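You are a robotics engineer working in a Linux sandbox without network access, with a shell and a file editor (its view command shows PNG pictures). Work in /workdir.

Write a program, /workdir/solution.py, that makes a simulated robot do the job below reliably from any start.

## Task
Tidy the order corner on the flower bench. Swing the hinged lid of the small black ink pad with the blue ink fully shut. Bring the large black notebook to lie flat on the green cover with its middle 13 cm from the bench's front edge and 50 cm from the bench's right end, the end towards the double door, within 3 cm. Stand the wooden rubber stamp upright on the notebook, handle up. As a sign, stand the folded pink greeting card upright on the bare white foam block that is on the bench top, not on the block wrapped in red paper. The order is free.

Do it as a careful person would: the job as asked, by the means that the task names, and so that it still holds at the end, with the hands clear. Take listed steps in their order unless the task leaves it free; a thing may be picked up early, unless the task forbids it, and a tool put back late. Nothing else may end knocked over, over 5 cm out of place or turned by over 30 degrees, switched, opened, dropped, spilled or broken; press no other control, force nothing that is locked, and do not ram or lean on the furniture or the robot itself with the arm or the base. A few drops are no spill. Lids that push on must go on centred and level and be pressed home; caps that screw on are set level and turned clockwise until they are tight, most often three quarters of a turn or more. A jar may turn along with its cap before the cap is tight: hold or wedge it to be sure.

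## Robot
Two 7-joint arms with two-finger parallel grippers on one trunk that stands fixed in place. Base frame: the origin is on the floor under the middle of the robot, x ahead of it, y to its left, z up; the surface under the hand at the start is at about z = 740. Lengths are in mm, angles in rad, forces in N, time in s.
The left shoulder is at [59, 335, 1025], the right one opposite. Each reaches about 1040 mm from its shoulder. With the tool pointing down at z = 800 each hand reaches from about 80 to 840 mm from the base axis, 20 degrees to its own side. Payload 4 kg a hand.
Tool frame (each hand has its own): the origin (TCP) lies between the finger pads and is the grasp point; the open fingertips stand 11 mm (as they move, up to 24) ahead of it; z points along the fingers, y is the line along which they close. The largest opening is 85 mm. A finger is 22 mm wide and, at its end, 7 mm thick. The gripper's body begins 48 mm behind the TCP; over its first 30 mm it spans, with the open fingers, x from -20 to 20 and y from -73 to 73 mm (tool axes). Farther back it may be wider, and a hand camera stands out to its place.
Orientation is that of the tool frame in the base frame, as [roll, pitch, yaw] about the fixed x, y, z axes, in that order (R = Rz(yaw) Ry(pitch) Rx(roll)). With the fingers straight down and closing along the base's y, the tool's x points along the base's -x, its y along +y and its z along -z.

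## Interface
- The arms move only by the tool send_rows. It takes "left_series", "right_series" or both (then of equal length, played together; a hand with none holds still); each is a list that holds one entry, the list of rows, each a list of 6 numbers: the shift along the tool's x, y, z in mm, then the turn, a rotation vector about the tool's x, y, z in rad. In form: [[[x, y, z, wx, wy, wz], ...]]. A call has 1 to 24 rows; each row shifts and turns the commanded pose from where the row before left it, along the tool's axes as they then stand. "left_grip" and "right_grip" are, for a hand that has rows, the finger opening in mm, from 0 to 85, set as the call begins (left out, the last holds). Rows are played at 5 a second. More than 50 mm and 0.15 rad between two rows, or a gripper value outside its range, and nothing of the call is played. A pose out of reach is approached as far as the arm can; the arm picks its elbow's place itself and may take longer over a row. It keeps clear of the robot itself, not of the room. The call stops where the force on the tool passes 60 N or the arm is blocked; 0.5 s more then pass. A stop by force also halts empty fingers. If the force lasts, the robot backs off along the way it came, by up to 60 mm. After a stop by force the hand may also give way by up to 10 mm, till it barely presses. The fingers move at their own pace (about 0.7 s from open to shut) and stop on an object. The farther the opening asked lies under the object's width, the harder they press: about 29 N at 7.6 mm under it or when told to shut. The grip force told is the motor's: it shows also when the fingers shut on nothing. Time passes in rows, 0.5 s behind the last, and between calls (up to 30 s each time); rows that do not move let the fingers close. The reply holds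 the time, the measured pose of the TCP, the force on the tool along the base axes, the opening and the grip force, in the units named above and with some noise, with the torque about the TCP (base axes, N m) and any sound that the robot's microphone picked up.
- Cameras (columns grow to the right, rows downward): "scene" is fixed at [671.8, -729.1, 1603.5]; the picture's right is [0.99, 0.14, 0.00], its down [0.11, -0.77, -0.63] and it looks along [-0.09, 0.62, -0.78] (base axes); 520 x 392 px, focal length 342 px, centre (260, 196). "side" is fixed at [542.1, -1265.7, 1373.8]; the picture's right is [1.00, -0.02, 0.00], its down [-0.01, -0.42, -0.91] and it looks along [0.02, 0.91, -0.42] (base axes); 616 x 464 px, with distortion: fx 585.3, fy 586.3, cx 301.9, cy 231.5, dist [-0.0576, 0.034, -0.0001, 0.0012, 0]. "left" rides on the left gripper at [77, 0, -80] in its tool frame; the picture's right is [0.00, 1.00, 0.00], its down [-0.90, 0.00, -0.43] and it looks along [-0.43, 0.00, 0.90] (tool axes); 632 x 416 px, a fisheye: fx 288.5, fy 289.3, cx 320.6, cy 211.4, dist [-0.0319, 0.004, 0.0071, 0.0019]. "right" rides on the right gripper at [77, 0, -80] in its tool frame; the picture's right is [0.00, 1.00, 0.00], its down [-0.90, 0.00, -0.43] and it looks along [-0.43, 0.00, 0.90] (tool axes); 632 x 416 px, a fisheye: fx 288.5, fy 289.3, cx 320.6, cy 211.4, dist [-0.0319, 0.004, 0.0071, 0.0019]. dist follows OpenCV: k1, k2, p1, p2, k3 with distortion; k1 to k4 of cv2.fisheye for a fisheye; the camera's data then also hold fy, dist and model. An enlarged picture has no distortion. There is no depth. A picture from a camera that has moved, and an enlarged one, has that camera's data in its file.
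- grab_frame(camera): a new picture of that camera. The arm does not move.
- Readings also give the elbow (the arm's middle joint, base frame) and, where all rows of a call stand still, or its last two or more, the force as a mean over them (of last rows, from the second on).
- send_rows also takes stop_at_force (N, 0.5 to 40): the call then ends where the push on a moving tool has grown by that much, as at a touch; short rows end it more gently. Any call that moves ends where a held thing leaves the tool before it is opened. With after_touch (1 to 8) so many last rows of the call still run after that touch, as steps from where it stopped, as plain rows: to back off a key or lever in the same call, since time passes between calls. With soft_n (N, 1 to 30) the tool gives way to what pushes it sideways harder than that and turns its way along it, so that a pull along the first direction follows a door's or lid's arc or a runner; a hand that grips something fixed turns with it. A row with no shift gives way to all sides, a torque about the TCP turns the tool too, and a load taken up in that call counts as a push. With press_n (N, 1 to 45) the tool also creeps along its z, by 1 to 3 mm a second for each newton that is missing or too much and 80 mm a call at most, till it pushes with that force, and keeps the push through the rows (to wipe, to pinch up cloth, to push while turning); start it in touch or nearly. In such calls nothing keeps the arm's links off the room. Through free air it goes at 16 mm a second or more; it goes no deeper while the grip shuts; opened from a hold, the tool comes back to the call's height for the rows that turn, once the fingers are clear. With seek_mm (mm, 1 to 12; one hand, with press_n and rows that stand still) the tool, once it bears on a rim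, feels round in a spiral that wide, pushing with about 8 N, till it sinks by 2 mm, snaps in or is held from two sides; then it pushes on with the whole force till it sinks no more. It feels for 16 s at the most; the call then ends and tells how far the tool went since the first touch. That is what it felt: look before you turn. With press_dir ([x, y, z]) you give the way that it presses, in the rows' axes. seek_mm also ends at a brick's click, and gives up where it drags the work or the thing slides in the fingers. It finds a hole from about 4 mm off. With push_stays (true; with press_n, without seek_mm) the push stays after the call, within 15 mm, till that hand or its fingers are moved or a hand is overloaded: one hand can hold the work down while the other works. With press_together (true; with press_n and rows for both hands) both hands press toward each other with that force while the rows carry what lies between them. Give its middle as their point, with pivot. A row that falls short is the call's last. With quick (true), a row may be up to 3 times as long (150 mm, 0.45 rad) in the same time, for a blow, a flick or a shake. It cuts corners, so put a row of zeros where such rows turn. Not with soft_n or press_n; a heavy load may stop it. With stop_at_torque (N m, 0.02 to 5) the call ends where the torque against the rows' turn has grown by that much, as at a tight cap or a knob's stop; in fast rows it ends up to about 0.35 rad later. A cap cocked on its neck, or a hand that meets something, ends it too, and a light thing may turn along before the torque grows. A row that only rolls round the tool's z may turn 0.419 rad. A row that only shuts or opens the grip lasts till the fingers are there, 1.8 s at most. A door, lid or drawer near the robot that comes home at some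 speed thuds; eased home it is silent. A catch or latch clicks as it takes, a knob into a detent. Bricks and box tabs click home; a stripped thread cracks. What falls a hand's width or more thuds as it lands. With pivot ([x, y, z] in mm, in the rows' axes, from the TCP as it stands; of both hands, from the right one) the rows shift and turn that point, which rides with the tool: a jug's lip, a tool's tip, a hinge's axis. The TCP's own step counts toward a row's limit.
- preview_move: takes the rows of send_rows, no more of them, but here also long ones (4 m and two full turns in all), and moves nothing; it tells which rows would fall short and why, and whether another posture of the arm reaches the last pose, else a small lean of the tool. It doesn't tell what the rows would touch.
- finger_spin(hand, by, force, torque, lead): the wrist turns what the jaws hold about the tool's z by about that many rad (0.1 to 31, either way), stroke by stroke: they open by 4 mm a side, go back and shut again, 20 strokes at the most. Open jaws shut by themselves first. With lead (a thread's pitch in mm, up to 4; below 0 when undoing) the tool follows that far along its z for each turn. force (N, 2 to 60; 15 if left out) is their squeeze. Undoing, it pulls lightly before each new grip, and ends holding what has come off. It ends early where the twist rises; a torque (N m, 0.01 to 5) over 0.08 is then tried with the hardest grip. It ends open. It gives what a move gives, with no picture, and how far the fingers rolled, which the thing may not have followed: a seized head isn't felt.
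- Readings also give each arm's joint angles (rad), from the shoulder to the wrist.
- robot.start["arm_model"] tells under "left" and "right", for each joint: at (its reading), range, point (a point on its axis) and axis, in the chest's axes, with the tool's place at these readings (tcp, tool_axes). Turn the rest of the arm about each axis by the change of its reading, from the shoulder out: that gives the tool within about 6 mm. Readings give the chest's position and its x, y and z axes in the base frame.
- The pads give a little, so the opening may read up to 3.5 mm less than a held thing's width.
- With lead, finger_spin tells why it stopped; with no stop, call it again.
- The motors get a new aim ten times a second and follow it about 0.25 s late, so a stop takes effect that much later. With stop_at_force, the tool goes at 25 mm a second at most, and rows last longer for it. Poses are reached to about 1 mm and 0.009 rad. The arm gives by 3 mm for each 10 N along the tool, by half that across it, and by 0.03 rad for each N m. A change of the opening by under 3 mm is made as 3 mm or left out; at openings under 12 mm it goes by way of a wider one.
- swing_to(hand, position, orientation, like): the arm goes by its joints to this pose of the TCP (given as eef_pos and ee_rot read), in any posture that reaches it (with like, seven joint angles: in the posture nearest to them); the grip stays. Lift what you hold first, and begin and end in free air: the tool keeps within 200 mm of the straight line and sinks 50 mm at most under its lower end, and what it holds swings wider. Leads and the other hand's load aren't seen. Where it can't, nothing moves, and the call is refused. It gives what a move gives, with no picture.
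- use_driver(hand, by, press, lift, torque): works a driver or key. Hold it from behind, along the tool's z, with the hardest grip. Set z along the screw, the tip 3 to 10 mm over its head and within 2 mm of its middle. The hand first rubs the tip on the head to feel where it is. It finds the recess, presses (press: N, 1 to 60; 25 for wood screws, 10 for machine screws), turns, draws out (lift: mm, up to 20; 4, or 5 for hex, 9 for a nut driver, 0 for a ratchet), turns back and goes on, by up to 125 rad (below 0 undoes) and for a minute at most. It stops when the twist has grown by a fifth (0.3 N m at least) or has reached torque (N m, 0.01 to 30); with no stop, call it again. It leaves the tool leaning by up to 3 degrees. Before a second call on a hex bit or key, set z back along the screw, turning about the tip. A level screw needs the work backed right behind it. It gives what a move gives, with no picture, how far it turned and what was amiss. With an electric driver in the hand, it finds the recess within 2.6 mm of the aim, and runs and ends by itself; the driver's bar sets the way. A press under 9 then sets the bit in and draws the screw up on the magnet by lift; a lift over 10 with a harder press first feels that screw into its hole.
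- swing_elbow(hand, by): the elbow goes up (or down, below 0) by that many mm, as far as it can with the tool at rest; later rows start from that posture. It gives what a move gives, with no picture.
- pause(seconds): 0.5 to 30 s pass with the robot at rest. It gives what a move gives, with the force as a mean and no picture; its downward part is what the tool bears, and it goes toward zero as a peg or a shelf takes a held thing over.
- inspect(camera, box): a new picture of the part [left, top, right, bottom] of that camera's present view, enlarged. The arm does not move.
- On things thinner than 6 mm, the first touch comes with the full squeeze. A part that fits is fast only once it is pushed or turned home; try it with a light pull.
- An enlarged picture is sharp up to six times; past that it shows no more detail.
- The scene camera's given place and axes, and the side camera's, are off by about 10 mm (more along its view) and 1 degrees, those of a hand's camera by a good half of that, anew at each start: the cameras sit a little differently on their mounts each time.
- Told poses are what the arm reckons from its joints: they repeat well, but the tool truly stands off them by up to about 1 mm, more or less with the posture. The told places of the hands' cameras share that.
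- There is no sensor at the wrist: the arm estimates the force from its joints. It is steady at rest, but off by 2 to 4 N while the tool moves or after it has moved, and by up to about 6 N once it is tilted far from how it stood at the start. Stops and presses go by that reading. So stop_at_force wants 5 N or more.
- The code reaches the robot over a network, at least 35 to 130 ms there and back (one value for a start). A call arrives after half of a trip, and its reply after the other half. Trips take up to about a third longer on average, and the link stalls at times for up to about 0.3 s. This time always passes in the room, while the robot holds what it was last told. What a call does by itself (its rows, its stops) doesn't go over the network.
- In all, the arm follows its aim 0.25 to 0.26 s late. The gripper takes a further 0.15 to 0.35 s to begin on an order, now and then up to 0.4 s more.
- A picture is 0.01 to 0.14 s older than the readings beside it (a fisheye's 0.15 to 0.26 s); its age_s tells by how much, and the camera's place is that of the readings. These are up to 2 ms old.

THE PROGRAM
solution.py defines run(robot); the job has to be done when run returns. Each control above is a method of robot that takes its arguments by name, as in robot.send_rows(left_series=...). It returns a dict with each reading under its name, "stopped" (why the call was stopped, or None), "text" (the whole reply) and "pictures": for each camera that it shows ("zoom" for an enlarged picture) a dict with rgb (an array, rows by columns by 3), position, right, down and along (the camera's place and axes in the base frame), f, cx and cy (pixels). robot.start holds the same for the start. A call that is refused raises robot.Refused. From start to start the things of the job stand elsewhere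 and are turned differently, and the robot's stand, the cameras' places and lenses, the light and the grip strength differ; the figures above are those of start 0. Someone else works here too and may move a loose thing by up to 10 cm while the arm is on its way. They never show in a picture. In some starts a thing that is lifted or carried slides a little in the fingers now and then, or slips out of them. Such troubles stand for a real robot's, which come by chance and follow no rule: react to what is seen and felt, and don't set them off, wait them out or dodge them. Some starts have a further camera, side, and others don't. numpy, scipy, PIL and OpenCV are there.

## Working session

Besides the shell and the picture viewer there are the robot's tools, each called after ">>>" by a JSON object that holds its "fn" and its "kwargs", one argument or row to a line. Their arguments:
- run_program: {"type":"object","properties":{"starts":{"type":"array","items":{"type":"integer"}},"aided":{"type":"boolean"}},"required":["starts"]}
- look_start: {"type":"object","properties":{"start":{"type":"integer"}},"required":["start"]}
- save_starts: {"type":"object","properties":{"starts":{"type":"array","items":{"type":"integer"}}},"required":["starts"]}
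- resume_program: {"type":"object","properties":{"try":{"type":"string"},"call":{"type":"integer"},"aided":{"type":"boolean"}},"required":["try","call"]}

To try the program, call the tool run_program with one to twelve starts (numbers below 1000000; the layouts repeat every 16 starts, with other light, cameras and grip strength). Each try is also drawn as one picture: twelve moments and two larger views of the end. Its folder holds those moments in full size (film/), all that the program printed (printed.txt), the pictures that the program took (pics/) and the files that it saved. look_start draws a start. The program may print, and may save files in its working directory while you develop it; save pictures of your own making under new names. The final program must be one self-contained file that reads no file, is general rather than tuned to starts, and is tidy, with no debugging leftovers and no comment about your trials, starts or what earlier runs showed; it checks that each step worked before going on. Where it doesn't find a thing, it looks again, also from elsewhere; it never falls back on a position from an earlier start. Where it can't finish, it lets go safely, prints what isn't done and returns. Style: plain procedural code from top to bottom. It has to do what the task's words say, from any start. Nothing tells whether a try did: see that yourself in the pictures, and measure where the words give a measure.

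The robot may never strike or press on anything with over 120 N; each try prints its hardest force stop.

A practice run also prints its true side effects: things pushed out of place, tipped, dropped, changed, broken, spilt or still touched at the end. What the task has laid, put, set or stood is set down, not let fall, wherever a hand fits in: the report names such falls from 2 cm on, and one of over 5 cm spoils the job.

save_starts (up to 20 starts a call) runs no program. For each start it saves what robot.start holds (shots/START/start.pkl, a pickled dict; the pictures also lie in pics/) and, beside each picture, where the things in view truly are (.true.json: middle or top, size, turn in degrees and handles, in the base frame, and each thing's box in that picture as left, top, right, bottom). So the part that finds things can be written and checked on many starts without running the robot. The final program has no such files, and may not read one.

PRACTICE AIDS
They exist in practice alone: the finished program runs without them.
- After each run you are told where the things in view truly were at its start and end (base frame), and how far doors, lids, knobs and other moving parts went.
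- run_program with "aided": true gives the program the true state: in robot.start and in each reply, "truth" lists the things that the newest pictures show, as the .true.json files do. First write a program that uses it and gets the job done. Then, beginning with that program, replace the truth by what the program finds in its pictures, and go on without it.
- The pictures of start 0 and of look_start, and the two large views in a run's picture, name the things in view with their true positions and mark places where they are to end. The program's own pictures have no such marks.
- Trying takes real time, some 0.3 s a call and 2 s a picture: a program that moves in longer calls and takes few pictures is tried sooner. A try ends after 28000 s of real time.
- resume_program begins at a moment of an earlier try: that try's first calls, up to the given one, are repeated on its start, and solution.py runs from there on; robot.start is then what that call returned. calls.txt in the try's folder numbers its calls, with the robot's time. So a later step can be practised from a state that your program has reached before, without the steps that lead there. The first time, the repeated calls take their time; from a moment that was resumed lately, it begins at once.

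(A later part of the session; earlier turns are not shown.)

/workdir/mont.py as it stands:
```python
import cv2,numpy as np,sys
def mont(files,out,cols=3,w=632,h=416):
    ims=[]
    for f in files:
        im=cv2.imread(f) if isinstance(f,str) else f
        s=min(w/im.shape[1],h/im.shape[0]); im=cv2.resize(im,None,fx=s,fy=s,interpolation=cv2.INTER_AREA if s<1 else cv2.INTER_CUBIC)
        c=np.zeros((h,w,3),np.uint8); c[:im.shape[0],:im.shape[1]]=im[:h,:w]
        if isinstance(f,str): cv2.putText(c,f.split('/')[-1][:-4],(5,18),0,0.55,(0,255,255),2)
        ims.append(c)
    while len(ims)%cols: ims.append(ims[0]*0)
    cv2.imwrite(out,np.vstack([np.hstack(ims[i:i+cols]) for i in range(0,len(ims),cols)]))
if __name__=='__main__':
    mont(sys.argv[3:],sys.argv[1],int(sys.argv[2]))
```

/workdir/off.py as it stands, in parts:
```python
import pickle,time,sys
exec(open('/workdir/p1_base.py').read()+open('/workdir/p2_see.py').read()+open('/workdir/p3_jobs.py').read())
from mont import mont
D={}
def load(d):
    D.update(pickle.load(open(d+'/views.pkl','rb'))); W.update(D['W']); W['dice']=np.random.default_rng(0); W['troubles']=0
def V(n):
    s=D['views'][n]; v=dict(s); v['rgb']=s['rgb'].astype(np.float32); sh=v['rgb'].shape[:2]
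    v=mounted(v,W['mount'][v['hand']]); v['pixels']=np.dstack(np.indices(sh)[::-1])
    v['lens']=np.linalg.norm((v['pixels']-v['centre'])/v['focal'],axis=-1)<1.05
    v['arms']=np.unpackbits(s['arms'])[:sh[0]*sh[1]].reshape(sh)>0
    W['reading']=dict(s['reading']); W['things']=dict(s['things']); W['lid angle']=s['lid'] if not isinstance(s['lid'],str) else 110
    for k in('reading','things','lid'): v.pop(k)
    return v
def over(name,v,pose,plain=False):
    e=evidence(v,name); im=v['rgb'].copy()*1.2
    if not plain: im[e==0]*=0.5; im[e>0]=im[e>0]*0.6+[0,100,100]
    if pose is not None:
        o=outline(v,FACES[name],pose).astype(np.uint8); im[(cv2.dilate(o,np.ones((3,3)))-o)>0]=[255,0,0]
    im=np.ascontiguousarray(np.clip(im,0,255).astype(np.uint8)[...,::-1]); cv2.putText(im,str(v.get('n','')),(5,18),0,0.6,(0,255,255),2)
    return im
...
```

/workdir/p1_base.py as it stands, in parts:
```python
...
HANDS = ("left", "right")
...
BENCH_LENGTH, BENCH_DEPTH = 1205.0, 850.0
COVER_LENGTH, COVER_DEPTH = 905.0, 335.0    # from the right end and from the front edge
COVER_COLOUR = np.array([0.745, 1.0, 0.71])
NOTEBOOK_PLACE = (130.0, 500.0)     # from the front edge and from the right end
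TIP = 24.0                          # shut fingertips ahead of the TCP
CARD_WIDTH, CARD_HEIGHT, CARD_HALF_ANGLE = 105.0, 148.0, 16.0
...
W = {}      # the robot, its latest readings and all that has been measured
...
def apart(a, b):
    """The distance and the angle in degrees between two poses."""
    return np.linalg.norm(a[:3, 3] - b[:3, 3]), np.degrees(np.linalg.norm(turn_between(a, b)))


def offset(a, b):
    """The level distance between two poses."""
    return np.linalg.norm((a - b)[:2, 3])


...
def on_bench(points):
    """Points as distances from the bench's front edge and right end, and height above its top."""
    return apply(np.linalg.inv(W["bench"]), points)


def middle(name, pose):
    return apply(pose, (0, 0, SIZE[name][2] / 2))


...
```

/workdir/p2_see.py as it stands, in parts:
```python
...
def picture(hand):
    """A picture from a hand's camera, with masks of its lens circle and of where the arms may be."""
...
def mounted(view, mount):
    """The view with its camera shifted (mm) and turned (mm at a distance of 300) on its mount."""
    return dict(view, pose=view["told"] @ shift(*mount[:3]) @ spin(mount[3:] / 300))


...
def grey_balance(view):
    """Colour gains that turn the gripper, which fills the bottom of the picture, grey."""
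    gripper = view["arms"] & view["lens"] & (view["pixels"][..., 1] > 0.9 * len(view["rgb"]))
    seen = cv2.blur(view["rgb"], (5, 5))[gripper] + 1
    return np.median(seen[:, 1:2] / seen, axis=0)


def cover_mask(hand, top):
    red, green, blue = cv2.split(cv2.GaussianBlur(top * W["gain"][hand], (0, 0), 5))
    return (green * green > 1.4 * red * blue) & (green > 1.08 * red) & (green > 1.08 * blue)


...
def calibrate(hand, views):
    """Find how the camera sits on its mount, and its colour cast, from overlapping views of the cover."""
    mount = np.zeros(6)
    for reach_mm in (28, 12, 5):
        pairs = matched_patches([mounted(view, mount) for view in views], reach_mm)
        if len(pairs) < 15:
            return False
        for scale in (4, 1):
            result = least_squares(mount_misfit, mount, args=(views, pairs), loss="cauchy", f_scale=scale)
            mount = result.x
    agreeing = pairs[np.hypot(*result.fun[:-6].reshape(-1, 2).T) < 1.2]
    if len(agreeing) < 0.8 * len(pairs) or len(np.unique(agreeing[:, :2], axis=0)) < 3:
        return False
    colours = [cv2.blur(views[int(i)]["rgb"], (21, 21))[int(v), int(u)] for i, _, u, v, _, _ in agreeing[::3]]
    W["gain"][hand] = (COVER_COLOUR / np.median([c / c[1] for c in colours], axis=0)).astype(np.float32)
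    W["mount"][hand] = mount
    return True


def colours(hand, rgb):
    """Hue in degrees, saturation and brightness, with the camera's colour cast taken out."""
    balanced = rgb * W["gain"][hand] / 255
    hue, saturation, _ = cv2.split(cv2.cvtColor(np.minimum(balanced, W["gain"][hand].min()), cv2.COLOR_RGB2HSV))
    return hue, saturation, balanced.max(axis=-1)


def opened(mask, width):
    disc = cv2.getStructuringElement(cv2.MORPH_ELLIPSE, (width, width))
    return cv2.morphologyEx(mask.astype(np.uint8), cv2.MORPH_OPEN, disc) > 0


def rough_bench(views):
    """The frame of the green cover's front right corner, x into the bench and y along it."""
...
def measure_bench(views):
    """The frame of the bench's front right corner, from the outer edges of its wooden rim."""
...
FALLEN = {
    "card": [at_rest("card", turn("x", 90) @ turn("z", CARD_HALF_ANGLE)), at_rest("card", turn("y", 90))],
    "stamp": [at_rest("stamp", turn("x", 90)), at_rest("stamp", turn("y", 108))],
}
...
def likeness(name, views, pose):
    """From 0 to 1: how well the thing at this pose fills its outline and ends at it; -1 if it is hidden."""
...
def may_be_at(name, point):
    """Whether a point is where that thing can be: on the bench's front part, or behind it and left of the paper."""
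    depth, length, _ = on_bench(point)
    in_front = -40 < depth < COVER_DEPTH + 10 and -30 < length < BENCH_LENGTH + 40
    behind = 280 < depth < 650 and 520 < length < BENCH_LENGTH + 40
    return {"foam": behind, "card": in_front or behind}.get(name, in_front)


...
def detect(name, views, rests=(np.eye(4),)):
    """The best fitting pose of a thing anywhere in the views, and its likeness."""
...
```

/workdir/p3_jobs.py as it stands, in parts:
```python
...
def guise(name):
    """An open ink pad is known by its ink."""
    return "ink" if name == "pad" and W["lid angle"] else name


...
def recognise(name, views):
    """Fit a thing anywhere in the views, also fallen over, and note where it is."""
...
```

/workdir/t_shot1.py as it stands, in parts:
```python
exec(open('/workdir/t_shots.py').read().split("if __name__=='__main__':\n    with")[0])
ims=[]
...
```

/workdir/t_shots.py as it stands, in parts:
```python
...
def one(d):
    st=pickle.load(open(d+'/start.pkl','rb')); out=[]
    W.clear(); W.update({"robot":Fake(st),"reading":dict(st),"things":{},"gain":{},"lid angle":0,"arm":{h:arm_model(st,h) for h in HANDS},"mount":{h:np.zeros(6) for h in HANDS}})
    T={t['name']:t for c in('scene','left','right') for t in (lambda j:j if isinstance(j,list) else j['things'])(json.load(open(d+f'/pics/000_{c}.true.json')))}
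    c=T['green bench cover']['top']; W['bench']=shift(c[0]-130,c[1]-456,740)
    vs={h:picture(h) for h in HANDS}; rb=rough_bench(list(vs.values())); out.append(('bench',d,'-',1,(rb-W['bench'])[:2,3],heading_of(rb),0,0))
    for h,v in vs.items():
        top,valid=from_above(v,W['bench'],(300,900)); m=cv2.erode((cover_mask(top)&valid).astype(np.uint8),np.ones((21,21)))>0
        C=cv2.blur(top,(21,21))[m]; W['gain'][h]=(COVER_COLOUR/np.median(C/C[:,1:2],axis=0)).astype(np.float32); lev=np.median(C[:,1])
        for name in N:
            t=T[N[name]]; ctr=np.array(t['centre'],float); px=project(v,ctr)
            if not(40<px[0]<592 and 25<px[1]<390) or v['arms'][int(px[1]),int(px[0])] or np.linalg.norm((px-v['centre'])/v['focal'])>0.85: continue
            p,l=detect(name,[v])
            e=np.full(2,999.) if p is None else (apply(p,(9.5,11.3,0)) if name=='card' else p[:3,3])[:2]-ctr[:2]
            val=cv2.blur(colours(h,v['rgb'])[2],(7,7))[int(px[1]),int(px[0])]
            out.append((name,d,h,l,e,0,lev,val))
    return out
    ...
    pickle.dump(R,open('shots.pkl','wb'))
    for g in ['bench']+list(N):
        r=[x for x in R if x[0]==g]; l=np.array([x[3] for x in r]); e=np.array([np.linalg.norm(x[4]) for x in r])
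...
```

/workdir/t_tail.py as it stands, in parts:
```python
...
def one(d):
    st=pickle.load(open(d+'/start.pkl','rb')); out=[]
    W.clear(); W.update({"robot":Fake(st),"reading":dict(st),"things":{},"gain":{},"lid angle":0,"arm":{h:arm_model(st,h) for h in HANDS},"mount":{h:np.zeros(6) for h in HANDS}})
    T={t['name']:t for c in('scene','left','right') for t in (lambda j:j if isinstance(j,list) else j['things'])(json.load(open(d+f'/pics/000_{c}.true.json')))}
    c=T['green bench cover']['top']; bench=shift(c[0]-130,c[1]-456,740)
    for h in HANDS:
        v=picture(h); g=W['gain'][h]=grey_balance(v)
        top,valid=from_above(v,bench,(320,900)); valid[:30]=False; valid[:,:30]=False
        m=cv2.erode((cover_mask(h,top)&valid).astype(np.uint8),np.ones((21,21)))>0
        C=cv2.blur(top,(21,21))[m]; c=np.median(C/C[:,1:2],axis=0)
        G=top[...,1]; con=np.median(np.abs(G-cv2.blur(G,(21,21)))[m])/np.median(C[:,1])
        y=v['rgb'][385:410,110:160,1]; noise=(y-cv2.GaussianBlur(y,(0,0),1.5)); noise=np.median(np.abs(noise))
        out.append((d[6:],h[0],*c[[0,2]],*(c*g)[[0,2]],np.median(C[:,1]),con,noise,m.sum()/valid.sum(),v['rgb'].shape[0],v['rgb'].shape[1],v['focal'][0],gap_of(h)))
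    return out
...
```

```bash
cd /workdir && cat > t_cam.py <<'E'
# replay the survey's perception and later checks with spoilt pictures
from off import *
import glob
from multiprocessing import Pool
rng=np.random.default_rng(0)
SP={'none':lambda r:r,'red':lambda r:r*[1.4,1,.8],'blue':lambda r:r*[.62,1,1.35],'green':lambda r:r*[.8,1.05,.8],'mag':lambda r:r*[1.15,.88,1.15],
    'dark':lambda r:r*.55,'bright':lambda r:r*1.55,'blur':lambda r:cv2.GaussianBlur(r,(0,0),1.3),'grain':lambda r:r+rng.normal(size=r.shape)*7}
def one(arg):
    d,k=arg; load(d); ref=dict(D['W']); mount0=dict(ref['mount'])
    def S(i):
        v=V(i); v['rgb']=np.clip(SP[k](v['rgb']),0,255).round().astype(np.float32); return v
    W['mount']={h:np.zeros(6) for h in HANDS}
    first=[S(0),S(1)]; W['gain']={v['hand']:grey_balance(v) for v in first}
    out=[]
    try:
        W['bench']=rough_bench(first); views={}; i=2
        for h in ('right','left'):
            views[h]=[]
            while D['views'][i]['hand']==h and not D['views'][i]['things']: views[h].append(S(i)); i+=1
            views[h]=views[h][:8]
            if not any(calibrate(h,views[h][:n]) for n in range(4,len(views[h])+1)): return d,k,'CAL '+h
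            views[h]=[mounted(v,W['mount'][h]) for v in views[h]]
        W['bench']=measure_bench(views['right']+views['left'])
        e=offset(W['bench'],ref['bench'])
        if e>2 and '225' not in d: out.append('bench %.1f'%e)
        T=D['views'][i]['things']; W['things']={}; W['lid angle']=0
        for name in ("foam","pad","notebook","stamp","card"):
            ok=False
            for h in HANDS[::-1] if name in ("pad","stamp") else HANDS:
                ok=recognise(name,views[h][:4])
                if ok: break
            if not ok: out.append(name+' lost'); continue
            l=likeness(guise(name),views[h][:4],W['things'][name])
            e=offset(W['things'][name],T[name]) if name in T else -1
            a=apart(W['things'][name],T[name])[1] if name in T else 0
            if e>3 or l<0.85 or (name in('pad','card') and a>8): out.append('%s l%.2f e%.1f a%.0f'%(name,l,e,a))
    except RuntimeError as t: out.append(str(t))
    return d,k,'; '.join(out)
if __name__=='__main__':
    ds=[g for p in sys.argv[1].split(',') for g in sorted(glob.glob('runs/'+p))]; ks=sys.argv[2].split(',') if len(sys.argv)>2 else list(SP)
    with Pool(2) as p:
        for d,k,s in p.imap(one,[(d,k) for k in ks for d in ds]):
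            if s: print(k,d[5:],s,flush=True)
    print('done',len(ds),ks)
E
time OMP_NUM_THREADS=1 python3 t_cam.py 021_start225 none; time OMP_NUM_THREADS=1 timeout 560 python3 t_cam.py "021_start22[2348],020_start200,020_start212"
```

```text
done 1 ['none']
red 021_start222 stamp l0.95 e8.9 a165; card l0.85 e344.3 a122
red 021_start224 stamp l0.97 e440.2 a97
red 020_start200 stamp l0.93 e5.3 a177; card lost
blue 021_start222 card lost
blue 020_start200 card l0.94 e493.3 a132
mag 021_start222 card lost
mag 020_start200 card l0.94 e494.3 a132
dark 021_start222 foam lost; card lost
dark 021_start223 foam lost; notebook l0.76 e0.8 a1
dark 021_start224 foam lost; notebook l0.83 e1.5 a0
dark 021_start228 foam lost; pad l0.78 e1.0 a179
dark 020_start200 foam lost; card l0.91 e494.4 a132
dark 020_start212 foam lost; notebook lost
bright 021_start222 card lost
bright 020_start200 card lost
Still running in the background as job /tmp/bash_jobs.1000/ffd9ba6fa78c (pid 8968).
real	0m20.841s
user	0m19.356s
sys	0m1.812s
```

```bash
cd /workdir && cat /tmp/bash_jobs.1000/ffd9ba6fa78c/stdout | tail -12; cat > t_cam2.py <<'E'
from t_cam import *
ims=[]
for a in sys.argv[1:]:
    d,k,name,i=a.split(':'); load('runs/'+d)
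    def S(i):
        v=V(i); v['rgb']=np.clip(SP[k](v['rgb']),0,255).round().astype(np.float32); return v
    v=S(int(i)); f=np.array(SP[k](np.full((9,9,3),50.))).mean(axis=(0,1)); f=f/f[1]
    W['gain']={h:(g/f).astype(np.float32) for h,g in W['gain'].items()}
    p,l=detect(name,[v]); print(a,l,None if p is None else on_bench(p[:3,3]).round()); v['n']=a
    ims.append(over(name,v,p))
mont(ims,'v/a.png',3)
E
OMP_NUM_THREADS=1 python3 t_cam2.py 020_start200:none:card:6 020_start200:blue:card:6 020_start200:blue:card:2 021_start222:none:card:6 021_start222:blue:card:6 021_start224:red:stamp:2
```

```text
blue 021_start222 card lost
blue 020_start200 card l0.94 e493.3 a132
mag 021_start222 card lost
mag 020_start200 card l0.94 e494.3 a132
dark 021_start222 foam lost; card lost
dark 021_start223 foam lost; notebook l0.76 e0.8 a1
dark 021_start224 foam lost; notebook l0.83 e1.5 a0
dark 021_start228 foam lost; pad l0.78 e1.0 a179
dark 020_start200 foam lost; card l0.91 e494.4 a132
dark 020_start212 foam lost; notebook lost
bright 021_start222 card lost
bright 020_start200 card lost
020_start200:none:card:6 1.0 [102. 962.   0.]
020_start200:blue:card:6 0.6972713159108551 [ 100. 1184.    0.]
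020_start200:blue:card:2 0.0 None
021_start222:none:card:6 1.0 [237. 951.   0.]
021_start222:blue:card:6 0.0 None
021_start224:red:stamp:2 0.9036055923473142 [255.  23.   0.]
```

View /workdir/v/a.png

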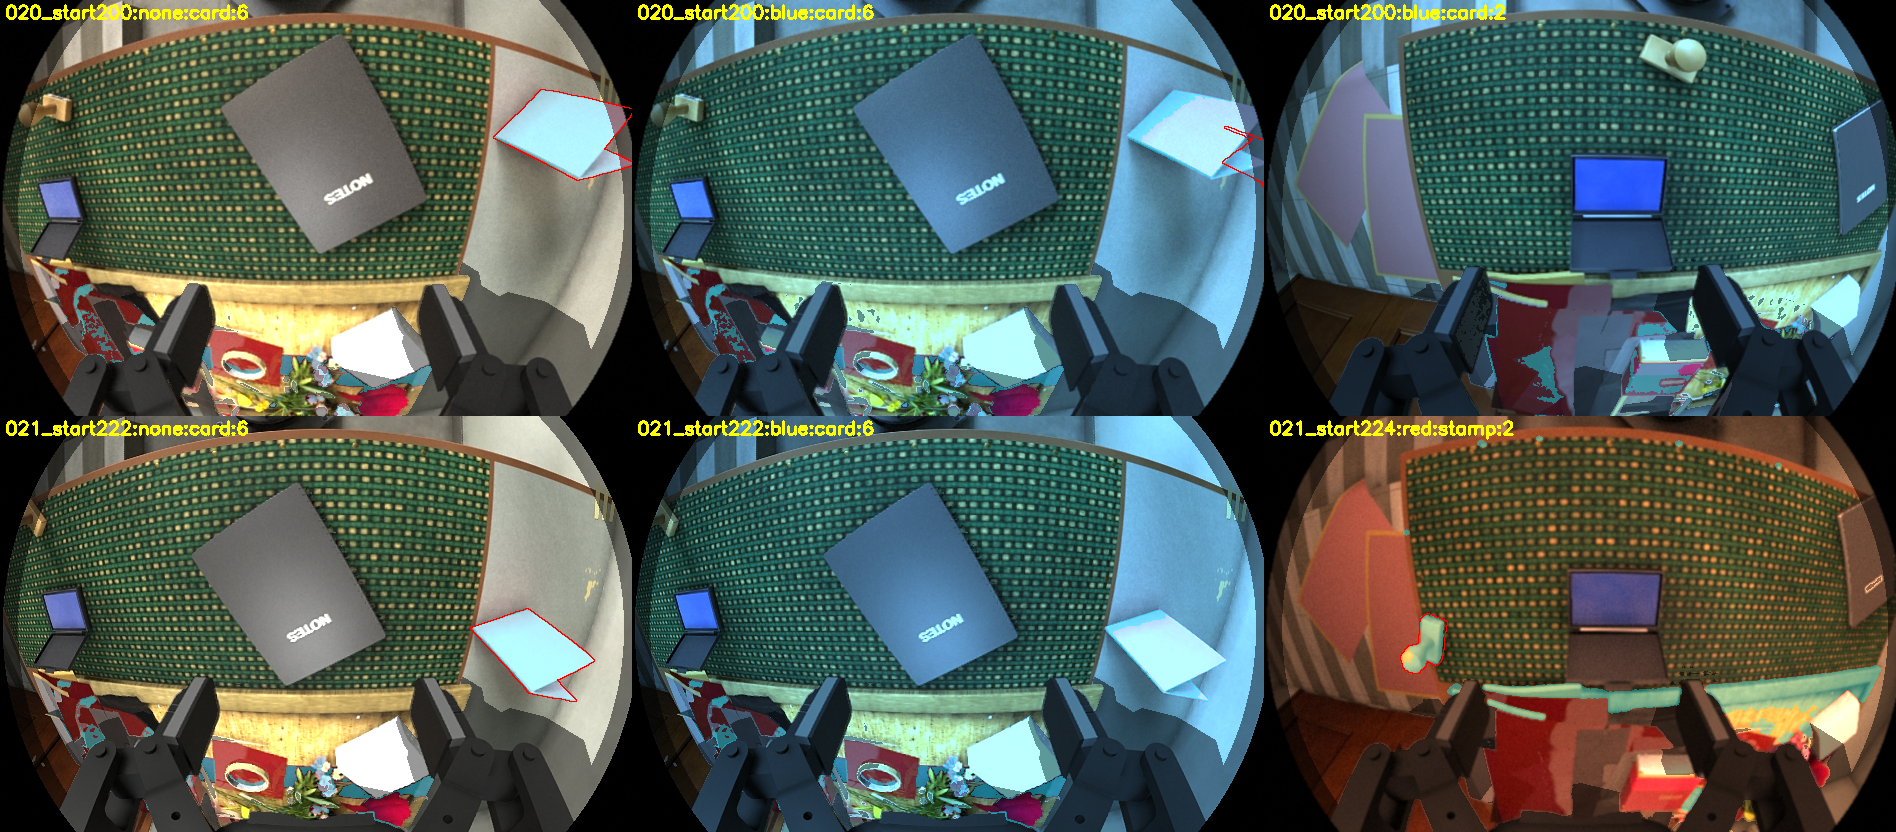

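```bash
cd /workdir && grep -v "travel\|send_rows\|pause" runs/021_start224/trace.txt | cut -c1-170 | head -70; cat runs/021_start224/printed.txt
```

```text
   0.0 #2 rough_bench (401.5 -517.6 740.0 h0 l0) 
  31.1 #17 calibrate right True [ 1.7  0.4 -5.3  1.7  0.3 -0.1] [2.1s]
  51.8 #29 calibrate left True [ 2.8  1.8 -5.7  4.  -1.2  2.6] [1.6s]
  51.8 #29 rough_bench (396.8 -521.7 740.0 h0 l0) 
  51.8 #29 measure_bench (381.8 -529.0 740.0 h0 l0) 0.07 
  51.8 #29 detect foam [6, 7, 8, 9] rests1 1.00 (863.0 275.7 740.0 h126 l0) 
  51.8 #29 detect ink [2, 3, 4, 5] rests1 1.00 (580.2 -260.3 740.0 h0 l0) 
  51.8 #29 open_lid (580.2 -260.3 740.0 h0 l0) 110 
  51.8 #29 open_lid (580.2 -260.3 740.0 h0 l0) 110 
  51.8 #29 detect notebook [6, 7, 8, 9] rests1 1.00 (487.4 192.1 740.0 h120 l0) [1.6s]
  51.8 #29 detect stamp [2, 3, 4, 5] rests1 0.98 (636.4 -507.1 740.0 h-18 l0) [2.2s]
  51.8 #29 detect card [6, 7, 8, 9] rests1 1.00 (632.9 499.3 740.0 h33 l0) [1.7s]
  51.8 #29 attempt survey -> True [14.7s]
  66.0 #32 still_there pad [10] True [1.0] (580.2 -259.3 740.0 h1 l0) 
  85.1 #38 get_ready pad right  
  85.1 #39 still_there pad [11] True [1.0] (580.7 -259.3 740.0 h-0 l0) 
  88.0 #41 still_there pad [12] True [1.0] (580.7 -259.3 740.0 h-0 l0) 
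  90.6 #43 still_there pad [13] True [1.0] (580.2 -259.3 740.0 h-0 l0) 
  93.0 #45 still_there pad [14] True [1.0] (580.2 -259.3 740.0 h-0 l0) 
  95.3 #47 still_there pad [15] True [1.0] (580.2 -258.8 740.0 h-0 l0) 
 112.8 #52 attempt shut_lid -> False 
 116.0 #55 still_there pad [16] True [0.96] (580.2 -259.3 740.0 h-0 l0) 
 116.0 #55 attempt shut_lid -> True 
 121.1 #58 still_there foam [17] True [1.0] (860.5 273.7 740.0 h126 l0) 
 125.8 #61 still_there card [18] True [1.0] (632.9 498.3 740.0 h33 l0) 
 132.4 #63 plan_transfer left card 68 ways [3.8s]
 154.6 #68 get_ready card left hold [ 26.  22. 124.] z [-0. -0. -1.] x [-0.96 -0.28  0.  ] goal (644.5 471.4 740.0 h180 l0) [4.2s]
 154.6 #70 still_there card [19, 20] True [-1.0, 1.0] (632.9 498.3 740.0 h33 l0) 
 157.6 #73 still_there card [21, 22] True [0.98, 1.0] (632.4 497.8 740.0 h34 l0) 
 160.3 #76 still_there card [23, 24] True [1.0, 1.0] (632.4 497.8 740.0 h34 l0) 
 162.9 #79 still_there card [25, 26] True [1.0, 1.0] (632.4 498.3 740.0 h34 l0) 
 165.5 #82 still_there card [27, 28] True [0.97, 1.0] (632.4 496.3 740.0 h34 l0) 
 169.9 #86 hold_now card [29, 30] 0.98 (631.5 496.4 768.0 h34 l1) slid [-0.5  0.7 -0. ] 0.6deg 
 178.8 #90 hold_now card [31, 32] 0.95 (641.5 468.6 766.5 h180 l1) slid [-2.8  1.5  1. ] 0.5deg 
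 181.5 #93 hold_now card [33, 34] 0.95 (643.6 471.3 749.6 h-180 l0) slid [ 0.  0. -1.] 0.0deg 
 189.9 #97 attempt stand_card -> False [7.4s]
 199.6 #101 still_there foam [35] True [1.0] (860.0 273.2 740.0 h127 l0) 
 204.5 #104 still_there card [36] True [1.0] (644.5 471.4 740.0 h180 l0) 
 206.9 #106 plan_transfer left card 80 ways [3.0s]
 219.8 #110 get_ready card left hold [ 28.  23. 123.] z [-0.41 -0.12 -0.91] x [-0.87 -0.25  0.42] goal (863.9 272.5 786.0 h170 l0) [3.4s]
 219.8 #112 still_there card [37, 38] True [1.0, 1.0] (644.5 471.9 740.0 h179 l0) 
 223.0 #115 still_there card [39, 40] True [1.0, 1.0] (645.0 471.9 740.0 h180 l0) 
 225.6 #118 still_there card [41, 42] True [1.0, 1.0] (644.5 471.9 740.0 h179 l0) 
 228.3 #121 still_there card [43, 44] True [0.97, 0.99] (644.0 471.9 740.0 h-179 l0) 
 230.9 #124 still_there card [45, 46] True [0.99, 0.99] (644.5 471.4 740.0 h180 l0) 
 235.2 #128 hold_now card [47, 48] 0.93 (644.6 470.8 768.4 h-179 l1) slid [-0.5  0.7 -0.5] 1.3deg 
 240.3 #131 hold_now card [49, 50] 0.94 (753.0 371.9 783.6 h176 l0) slid [ 0.5 -0.2  0. ] 0.5deg 
 245.7 #134 hold_now card [51, 52] 0.93 (865.1 272.1 815.9 h170 l1) slid [-1.  -0.2 -1. ] 1.0deg 
 245.7 #134 still_there foam [51, 52] True [0.95, 1.0] (860.0 275.2 740.0 h126 l0) 
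 248.7 #137 hold_now card [53, 54] 0.94 (863.4 274.4 795.3 h170 l0) slid [ 0.   0.2 -0.5] 0.2deg 
 256.8 #141 attempt stand_card -> False [7.5s]
 262.1 #145 still_there foam [55] True [1.0] (860.0 274.7 740.0 h127 l0) 
 265.2 #148 still_there card [56] True [1.0] (867.9 274.5 786.0 h171 l0) 
 265.2 #148 attempt stand_card -> True 
 269.1 #151 still_there notebook [57] True [1.0] (487.4 192.6 740.0 h120 l0) 
 274.4 #154 still_there stamp [58] True [0.99] (636.4 -507.6 740.0 h-21 l0) 
 286.2 #160 get_ready notebook left  
 286.2 #161 still_there notebook [59] True [0.99] (487.9 192.6 740.0 h120 l0) 
 290.3 #163 still_there notebook [60] True [0.99] (487.4 192.6 740.0 h120 l0) 
 292.9 #165 still_there notebook [61] True [0.98] (487.4 192.1 740.0 h120 l0) 
 295.4 #167 still_there notebook [62] True [0.97] (486.9 192.6 740.0 h120 l0) 
 297.8 #169 still_there notebook [63] True [0.98] (487.4 192.1 740.0 h120 l0) 
 313.7 #176 attempt lay_notebook -> False [2.5s]
 316.3 #179 still_there notebook [64] False [0.56] (511.2 -28.8 740.0 h120 l0) 
 326.6 #183 detect notebook [64, 65] rests1 1.00 (509.0 -17.3 740.0 h-33 l0) 
 332.4 #186 still_there stamp [66] True [1.0] (635.4 -507.6 740.0 h-18 l0) 
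 342.4 #191 get_ready notebook left  
 342.4 #192 still_there notebook [67] True [1.0] (508.5 -17.3 740.0 h-33 l0) 
 346.4 #194 still_there notebook [68] True [1.0] (508.5 -16.8 740.0 h-33 l0) 
 349.1 #196 still_there notebook [69] True [1.0] (508.5 -17.3 740.0 h-33 l0) 
All done.
t=483 calls=283 pictures=100
```

```bash
cd /workdir && python3 - <<'E'
import pickle,numpy as np
R=pickle.load(open('shots.pkl','rb'))
for g in ('foam','notebook','card','stamp','ink'):
    r=[x for x in R if x[0]==g]; lev=np.array([x[6] for x in r]); val=np.array([x[7] for x in r])
    print(g,len(r),np.corrcoef(lev,val)[0,1].round(2),np.percentile(val,[0,5,50,95,100]).round(2),np.percentile(val*60/lev,[0,5,50,95,100]).round(2))
E
```

```text
foam 95 0.5 [0.82 0.85 0.93 0.98 1.  ] [0.62 0.73 0.95 1.07 1.13]
notebook 183 0.59 [0.2  0.23 0.29 0.38 0.49] [0.23 0.24 0.29 0.39 0.44]
card 91 0.26 [0.09 0.18 0.63 0.92 1.  ] [0.1  0.21 0.64 0.89 0.98]
stamp 100 0.25 [0.26 0.34 0.56 0.88 0.99] [0.28 0.33 0.55 0.8  0.9 ]
ink 177 0.77 [0.42 0.48 0.6  0.77 0.89] [0.45 0.49 0.61 0.69 0.72]
```

```bash
cd /workdir && python3 - <<'E'
s=open('p2_see.py').read()
a=s.index('def colours(hand, rgb):'); b=s.index('def opened(')
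s=s[:a]+'''def colours(hand, rgb):
    """Hue in degrees, saturation and brightness, with the camera's cast taken out and clipped highlights filled in."""
    balanced = rgb * W["gain"][hand] / 255
    balanced = np.where(rgb > 245, balanced.max(axis=-1, keepdims=True), balanced)
    return cv2.split(cv2.cvtColor(balanced, cv2.COLOR_RGB2HSV))


'''+s[b:]
s=s.replace('''    colours = [cv2.blur(views[int(i)]["rgb"], (21, 21))[int(v), int(u)] for i, _, u, v, _, _ in agreeing[::3]]
    W["gain"][hand] = (COVER_COLOUR / np.median([c / c[1] for c in colours], axis=0)).astype(np.float32)
''','''    seen = np.array([cv2.blur(views[int(i)]["rgb"], (21, 21))[int(v), int(u)] for i, _, u, v, _, _ in agreeing[::3]])
    level = np.median(seen[:, 1])
    gain = COVER_COLOUR / np.median(seen / seen[:, 1:2], axis=0) * np.clip(level, *COVER_BRIGHTNESS) / level
    W["gain"][hand] = gain.astype(np.float32)
''')
s=s.replace('"""Find how the camera sits on its mount, and its colour cast, from overlapping views of the cover."""','"""Find how the camera sits on its mount, its colour cast and exposure, from overlapping views of the cover."""')
open('p2_see.py','w').write(s)
s=open('p1_base.py').read()
s=s.replace('''COVER_COLOUR = np.array([0.745, 1.0, 0.71])
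''','''COVER_COLOUR = np.array([0.745, 1.0, 0.71])
COVER_BRIGHTNESS = (52.0, 75.0)     # of its green in a well exposed picture
''')
open('p1_base.py','w').write(s)
E
(OMP_NUM_THREADS=1 python3 t_cam.py "021_start22[2345],020_start200,020_start212" red,blue,mag,dark,bright,none,green,blur,grain > cam1.txt 2>&1 &) ; sleep 570; cat cam1.txt
```

```text
red 021_start222 stamp l0.95 e8.9 a165; card l0.98 e3.0 a2
red 021_start224 stamp l0.97 e440.2 a97
red 021_start225 card l0.78 e-1.0 a0
red 020_start200 stamp l0.92 e5.8 a175
mag 021_start222 card l0.76 e1.9 a1
dark 021_start222 card lost
dark 020_start200 card l0.95 e490.0 a132
bright 021_start222 stamp l0.95 e8.1 a167; card lost
bright 021_start223 stamp l0.80 e0.7 a1
bright 021_start224 stamp l0.96 e390.5 a99
bright 020_start200 foam lost; stamp l0.91 e281.8 a126; card lost
done 6 ['red', 'blue', 'mag', 'dark', 'bright', 'none', 'green', 'blur', 'grain']
```

```bash
cd /workdir && cat > t_cam2.py <<'E'
from t_cam import *
ims=[]
for a in sys.argv[1:]:
    d,k,name,i=a.split(':'); load('runs/'+d)
    def S(i):
        v=V(i); v['rgb']=np.clip(SP[k](v['rgb']),0,255).round().astype(np.float32); v['n']=f'{d} {k} {i}'; return v
    i=int(i); vs=[S(j) for j in range(i,i+4)]; h=vs[0]['hand']; W['mount'][h]=np.zeros(6)
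    W['gain'][h]=grey_balance(S(int(h=='right'))); m=calibrate(h,vs); vs=[mounted(v,W['mount'][h]) for v in vs]; W['things']={}
    p,l=detect(name,vs); print(a,m,W['gain'][h].round(2),round(l,2),None if p is None else on_bench(p[:3,3]).round())
    if name in FALLEN:
        p2,l2=detect(name,vs,FALLEN[name]); print('   fallen',round(l2,2),None if p2 is None else on_bench(p2[:3,3]).round())
        if l2>l+.03 and l<.95: p=p2
    if p is not None: print('   ',[round(float(likeness(name,[v],p)),2) for v in vs])
    ims+=[over(name,v,p) for v in (vs[0],vs[2],vs[3])]
mont(ims,'v/a.png',3)
E
OMP_NUM_THREADS=1 python3 t_cam2.py 021_start224:red:stamp:2 020_start200:dark:card:6 020_start200:bright:stamp:2
```

```text
021_start224:red:stamp:2 True [0.69 1.   1.33] 0.92 [255.  22.   0.]
   fallen 0.97 [342. 453.  22.]
    [0.92, 0.96, 0.99, 0.99]
020_start200:dark:card:6 True [1.19 1.22 1.3 ] 0.68 [629. 920.   0.]
   fallen 0.0 None
    [0.65, -1.0, 0.72, -1.0]
020_start200:bright:stamp:2 True [0.63 0.64 0.66] 0.65 [ 52. 321.   0.]
   fallen 0.91 [334. 345.  27.]
    [0.93, 0.95, 0.87, -1.0]
```

View /workdir/v/a.png

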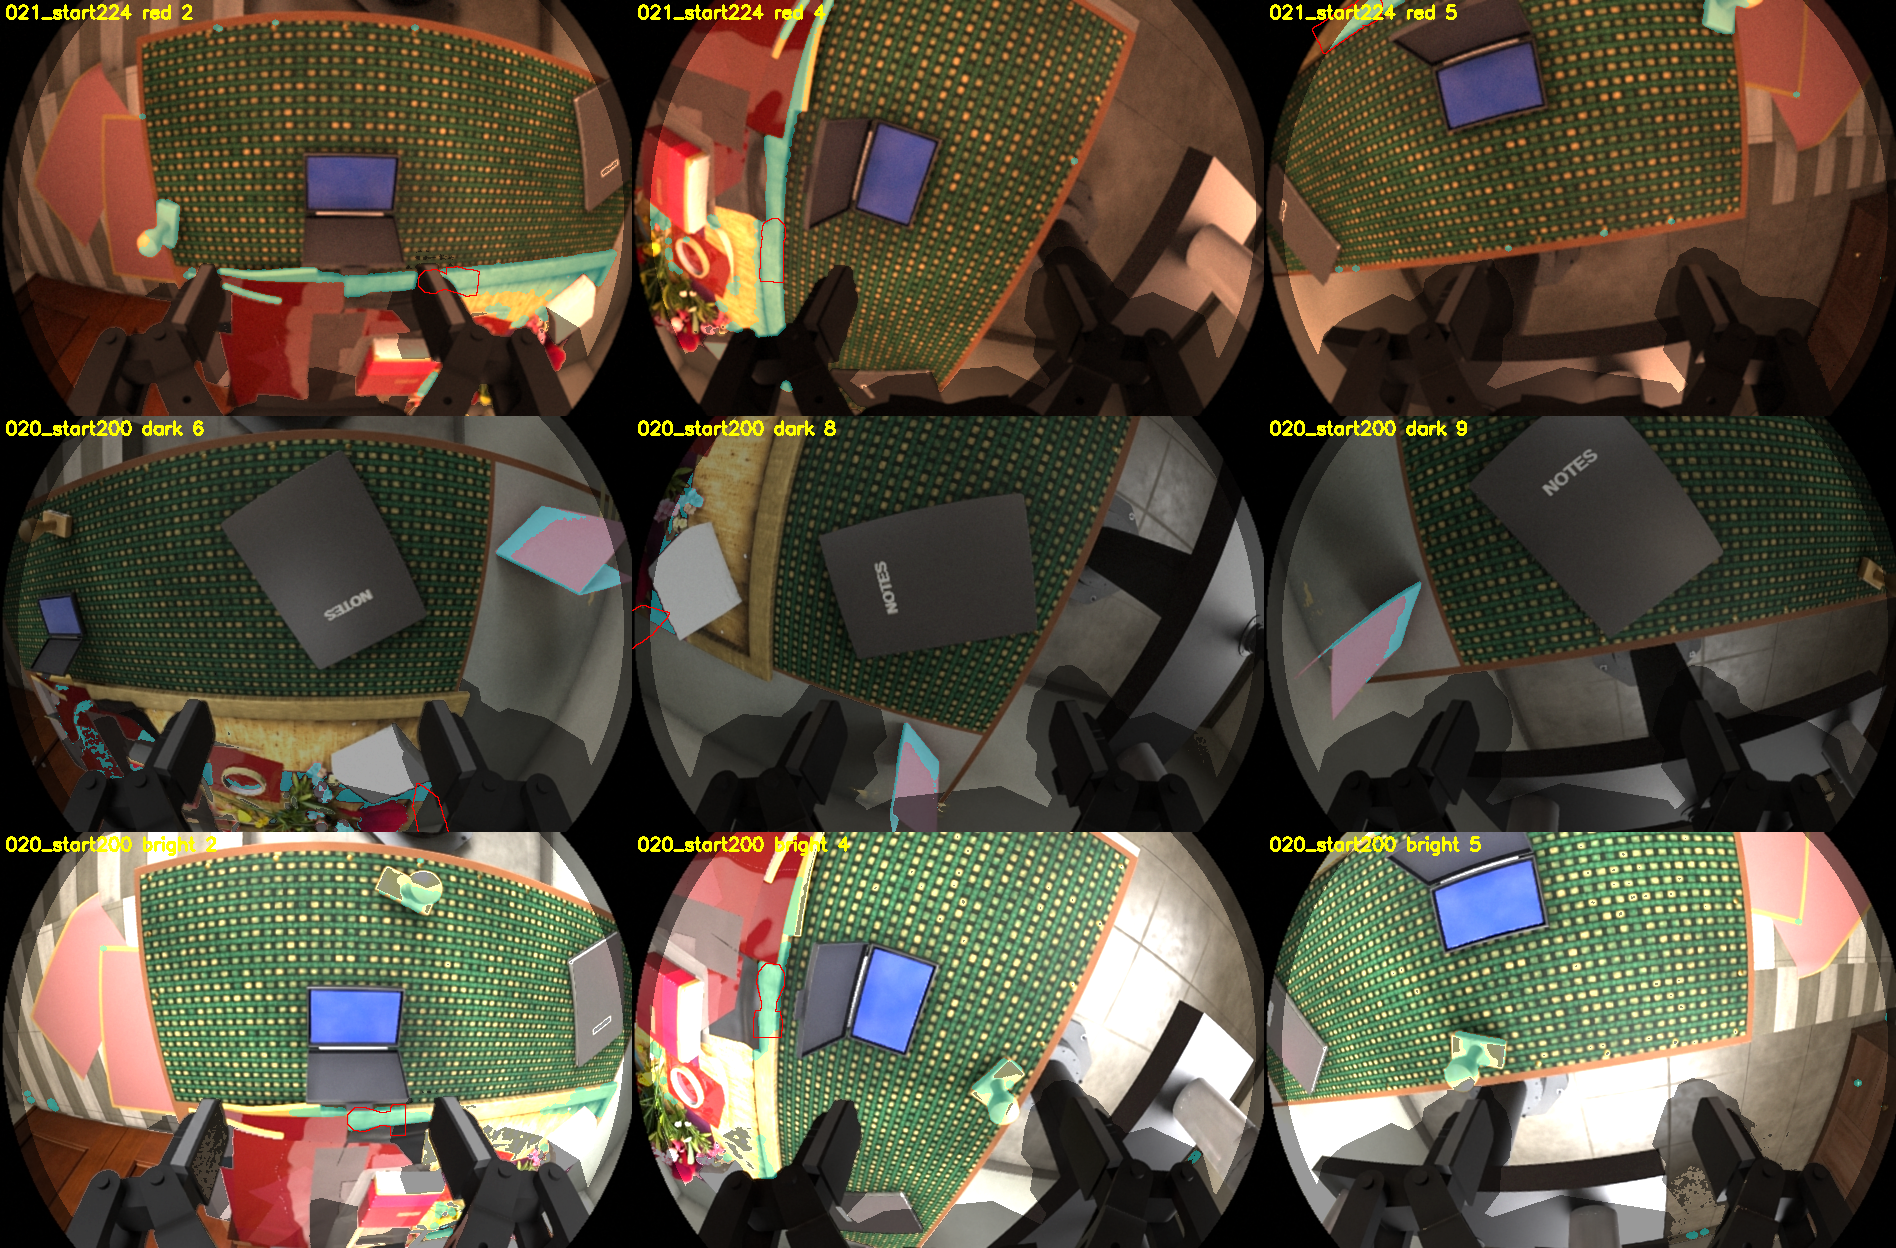

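```bash
cd /workdir && python3 - <<'E'
s=open('p2_see.py').read()
s=s.replace('''    in_front = -40 < depth < COVER_DEPTH + 10 and -30 < length < BENCH_LENGTH + 40
''','''    in_front = -40 < depth < COVER_DEPTH - 10 and -30 < length < BENCH_LENGTH + 40
''')
open('p2_see.py','w').write(s)
s=open('t_shots.py').read()
s=s.replace("vs={h:picture(h) for h in HANDS}; rb=","vs={h:picture(h) for h in HANDS}; W['gain']={h:grey_balance(v) for h,v in vs.items()}; rb=").replace("cover_mask(top)","cover_mask(h,top)")
s=s.replace("lev=np.median(C[:,1])","lev=np.median(C[:,1]); W['gain'][h]*=np.float32(np.clip(lev,*COVER_BRIGHTNESS)/lev)")
s=s.replace("            val=cv2.blur","""            if name in FALLEN:
                p2,l2=detect(name,[v],FALLEN[name])
                if p2 is not None: out.append(('fallen '+name,d,h,l-l2,(middle(name,p2)-ctr)[:2],0,lev,l2))
            val=cv2.blur""").replace("['bench']+list(N)","['bench']+list(N)+['fallen card','fallen stamp']")
open('t_shots.py','w').write(s)
E
cat t_like.py; python3 - <<'E'
import json,glob,numpy as np
P={}
for d in glob.glob('/workdir/shots/*'):
    T={t['name']:t for c in('scene','left','right') for t in (lambda j:j if isinstance(j,list) else j['things'])(json.load(open(d+f'/pics/000_{c}.true.json')))}
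    c=T['green bench cover']['top']
    for n in ('rubber stamp','ink pad','notebook','greeting card','foam block'):
        P.setdefault(n,[]).append(np.array(T[n]['centre'][:2])-(c[0]-130,c[1]-456))
for n,p in P.items(): print(n,np.min(p,axis=0).round(),np.max(p,axis=0).round())
E
(OMP_NUM_THREADS=1 python3 t_shots.py > shots2.txt 2>&1 &)
```

```text
# likeness of things at their logged poses, old code against new, over all logged views
import sys,re,glob,os
from multiprocessing import Pool
exec(open('/workdir/off.py').read().split("if __name__")[0])
OLD=dict(globals()); exec(open(sys.argv[1]).read(),OLD); OLD['W']=W
def one(d):
    load(d); out=[]
    for l in open(d+'/trace.txt'):
        m=re.search(r'(still_there|hold_now) (\w+) \[([\d, ]+)\] (True|[01]\.)',l)
        if not m or m[2] not in sys.argv[3].split(',') or m[2]=='card' and 'start200' in d: continue
        ids=[int(x) for x in m[3].split(',')]
        if ids[-1]+1>=len(D['views']): continue
        pose=D['views'][ids[-1]+1]['things'][m[2]]
        for n in ids:
            v=V(n); g=guise(m[2]); a=OLD['likeness'](g,[dict(v)],pose); b=likeness(g,[v],pose)
            if a>0.6: out.append((g,d[5:],n,a,b))
    return out
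if __name__=='__main__':
    ds=[d for r in sys.argv[2].split(',') for d in sorted(glob.glob('runs/%s_*'%r))]
    with Pool(2) as p: R=[x for o in p.map(one,ds,1) for x in o]
    for g in sorted({x[0] for x in R}):
        r=[x for x in R if x[0]==g]; A=np.array([x[3:] for x in r])
        print(g,len(r),'old',np.percentile(A[:,0],[1,5,50]).round(2),'new',np.percentile(A[:,1],[1,5,50]).round(2),'worse:',[(x[1],x[2],round(float(x[3]),2),round(float(x[4]),2)) for x in sorted(r,key=lambda x:x[4]-x[3])[:4]])Traceback (most recent call last):
  File "<stdin>", line 7, in <module>
KeyError: 'ink pad'
```

```bash
cd /workdir && python3 - <<'E'
import json,glob,numpy as np
P={}
for d in glob.glob('/workdir/shots/*'):
    T={t['name']:t for c in('scene','left','right') for t in (lambda j:j if isinstance(j,list) else j['things'])(json.load(open(d+f'/pics/000_{c}.true.json')))}
    c=T['green bench cover']['top']
    for n in T:
        if 'centre' in T[n] and any(k in n for k in ('stamp','ink','notebook','card','foam')): P.setdefault(n,[]).append(np.array(T[n]['centre'][:2])-(c[0]-130,c[1]-456))
for n,p in P.items(): print(n,len(p),np.min(p,axis=0).round(),np.max(p,axis=0).round())
E
sleep 560; cat shots2.txt
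```

```text
ink pad lid 216 [254. 270.] [254. 270.]
notebook 216 [ 93. 472.] [204. 727.]
rubber stamp 216 [34. 23.] [275. 321.]
greeting card 216 [ 48. 749.] [ 281. 1089.]
foam block 216 [477. 806.] [477. 806.]
ink pad 213 [198. 270.] [198. 270.]
```

```bash
cd /workdir; pgrep -af t_shots | head; cat shots2.txt; grep -n "in_front =" p2_see.py; grep -n "COVER_BRIGHTNESS" p*.py
```

```text
multiprocessing.pool.RemoteTraceback: 
"""
Traceback (most recent call last):
  File "/workdir/t_shots.py", line 19, in one
    t=T[N[name]]; ctr=np.array(t['centre'],float); px=project(v,ctr)
      ~^^^^^^^^^
KeyError: 'ink pad'
"""

The above exception was the direct cause of the following exception:

Traceback (most recent call last):
  File "/workdir/t_shots.py", line 30, in <module>
    with Pool(2) as p: R=[x for o in p.map(one,sorted(glob.glob('shots/*')),1) for x in o]
                                     ~~~~~^^^^^^^^^^^^^^^^^^^^^^^^^^^^^^^^^^^^
KeyError: 'ink pad'
375:    in_front = -40 < depth < COVER_DEPTH - 10 and -30 < length < BENCH_LENGTH + 40
p1_base.py:17:COVER_BRIGHTNESS = (52.0, 75.0)     # of its green in a well exposed picture
p2_see.py:121:    gain = COVER_COLOUR / np.median(seen / seen[:, 1:2], axis=0) * np.clip(level, *COVER_BRIGHTNESS) / level
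```

```bash
cd /workdir && python3 - <<'E'
import json,glob,numpy as np,cv2
from mont import mont
ims=[]
for d in sorted(glob.glob('/workdir/shots/*')):
    T={t['name']:t for c in('scene','left','right') for t in (lambda j:j if isinstance(j,list) else j['things'])(json.load(open(d+f'/pics/000_{c}.true.json')))}
    if 'ink pad' not in T:
        print(d,T['ink pad lid']); ims.append(cv2.imread(d+'/pics/000_right.png'))
mont(ims,'v/a.png',3)
E
sed -i "s/            t=T\[N\[name\]\]; ctr/            if N[name] not in T: continue\n            t=T[N[name]]; ctr/" t_shots.py; sed -i "s/sorted(glob.glob('shots\/\*')),1)/sorted(glob.glob(sys.argv[1] if len(sys.argv)>1 else 'shots\/*')),1)/" t_shots.py; tail -12 t_shots.py | cut -c1-150
```

```text
/workdir/shots/1093 {'name': 'ink pad lid', 'centre': [636.0, -210.0, 788.0], 'moves': 'turns', 'axis': [0.0, 1.0, 0.0], 'pivot': [617.0, -210.0, 754.0], 'now': 110.2, 'shut_open': [0.0, 150.0], 'box': [503, 240, 561, 287]}
/workdir/shots/1155 {'name': 'ink pad lid', 'centre': [686.0, -310.0, 788.0], 'moves': 'turns', 'axis': [0.0, 1.0, 0.0], 'pivot': [667.0, -310.0, 754.0], 'now': 110.2, 'shut_open': [0.0, 150.0], 'box': [426, 317, 448, 351]}
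/workdir/shots/1189 {'name': 'ink pad lid', 'centre': [636.0, -210.0, 788.0], 'moves': 'turns', 'axis': [0.0, 1.0, 0.0], 'pivot': [617.0, -210.0, 754.0], 'now': 110.2, 'shut_open': [0.0, 150.0], 'box': [503, 246, 563, 294]}
                if p2 is not None: out.append(('fallen '+name,d,h,l-l2,(middle(name,p2)-ctr)[:2],0,lev,l2))
            val=cv2.blur(colours(h,v['rgb'])[2],(7,7))[int(px[1]),int(px[0])]
            out.append((name,d,h,l,e,0,lev,val))
    return out
if __name__=='__main__':
    with Pool(2) as p: R=[x for o in p.map(one,sorted(glob.glob(sys.argv[1] if len(sys.argv)>1 else 'shots/*')),1) for x in o]
    pickle.dump(R,open('shots.pkl','wb'))
    for g in ['bench']+list(N)+['fallen card','fallen stamp']:
        r=[x for x in R if x[0]==g]; l=np.array([x[3] for x in r]); e=np.array([np.linalg.norm(x[4]) for x in r])
        print(g,len(r),'like',np.percentile(l,[0,5,50]).round(2),'err',np.percentile(e,[50,95,100]).round(),'val',np.percentile([x[7] for x in r],[0,5
        print('   ',[(x[1][6:],x[2][0],round(float(x[3]),2),int(np.linalg.norm(x[4])),int(x[6])) for x in sorted(r,key=lambda x:x[3]-np.linalg.norm(x[
    print('bench turn',np.percentile([x[5] for x in R if x[0]=='bench'],[0,50,100]).round(1), np.percentile([x[4] for x in R if x[0]=='bench'],[0,50,1
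```

View /workdir/v/a.png

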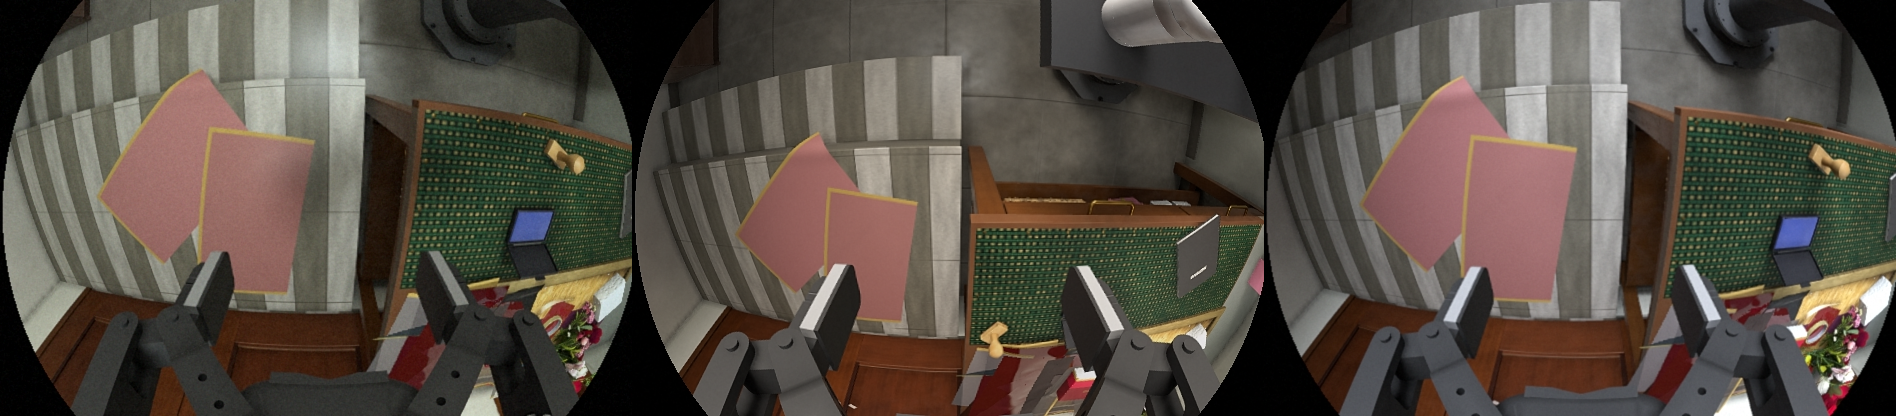

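```bash
cd /workdir && OMP_NUM_THREADS=1 python3 t_shots.py > shots2.txt 2>&1; cat shots2.txt
```

```text
Still running in the background as job /tmp/bash_jobs.1000/64ae9809c1cc (pid 9306).
```

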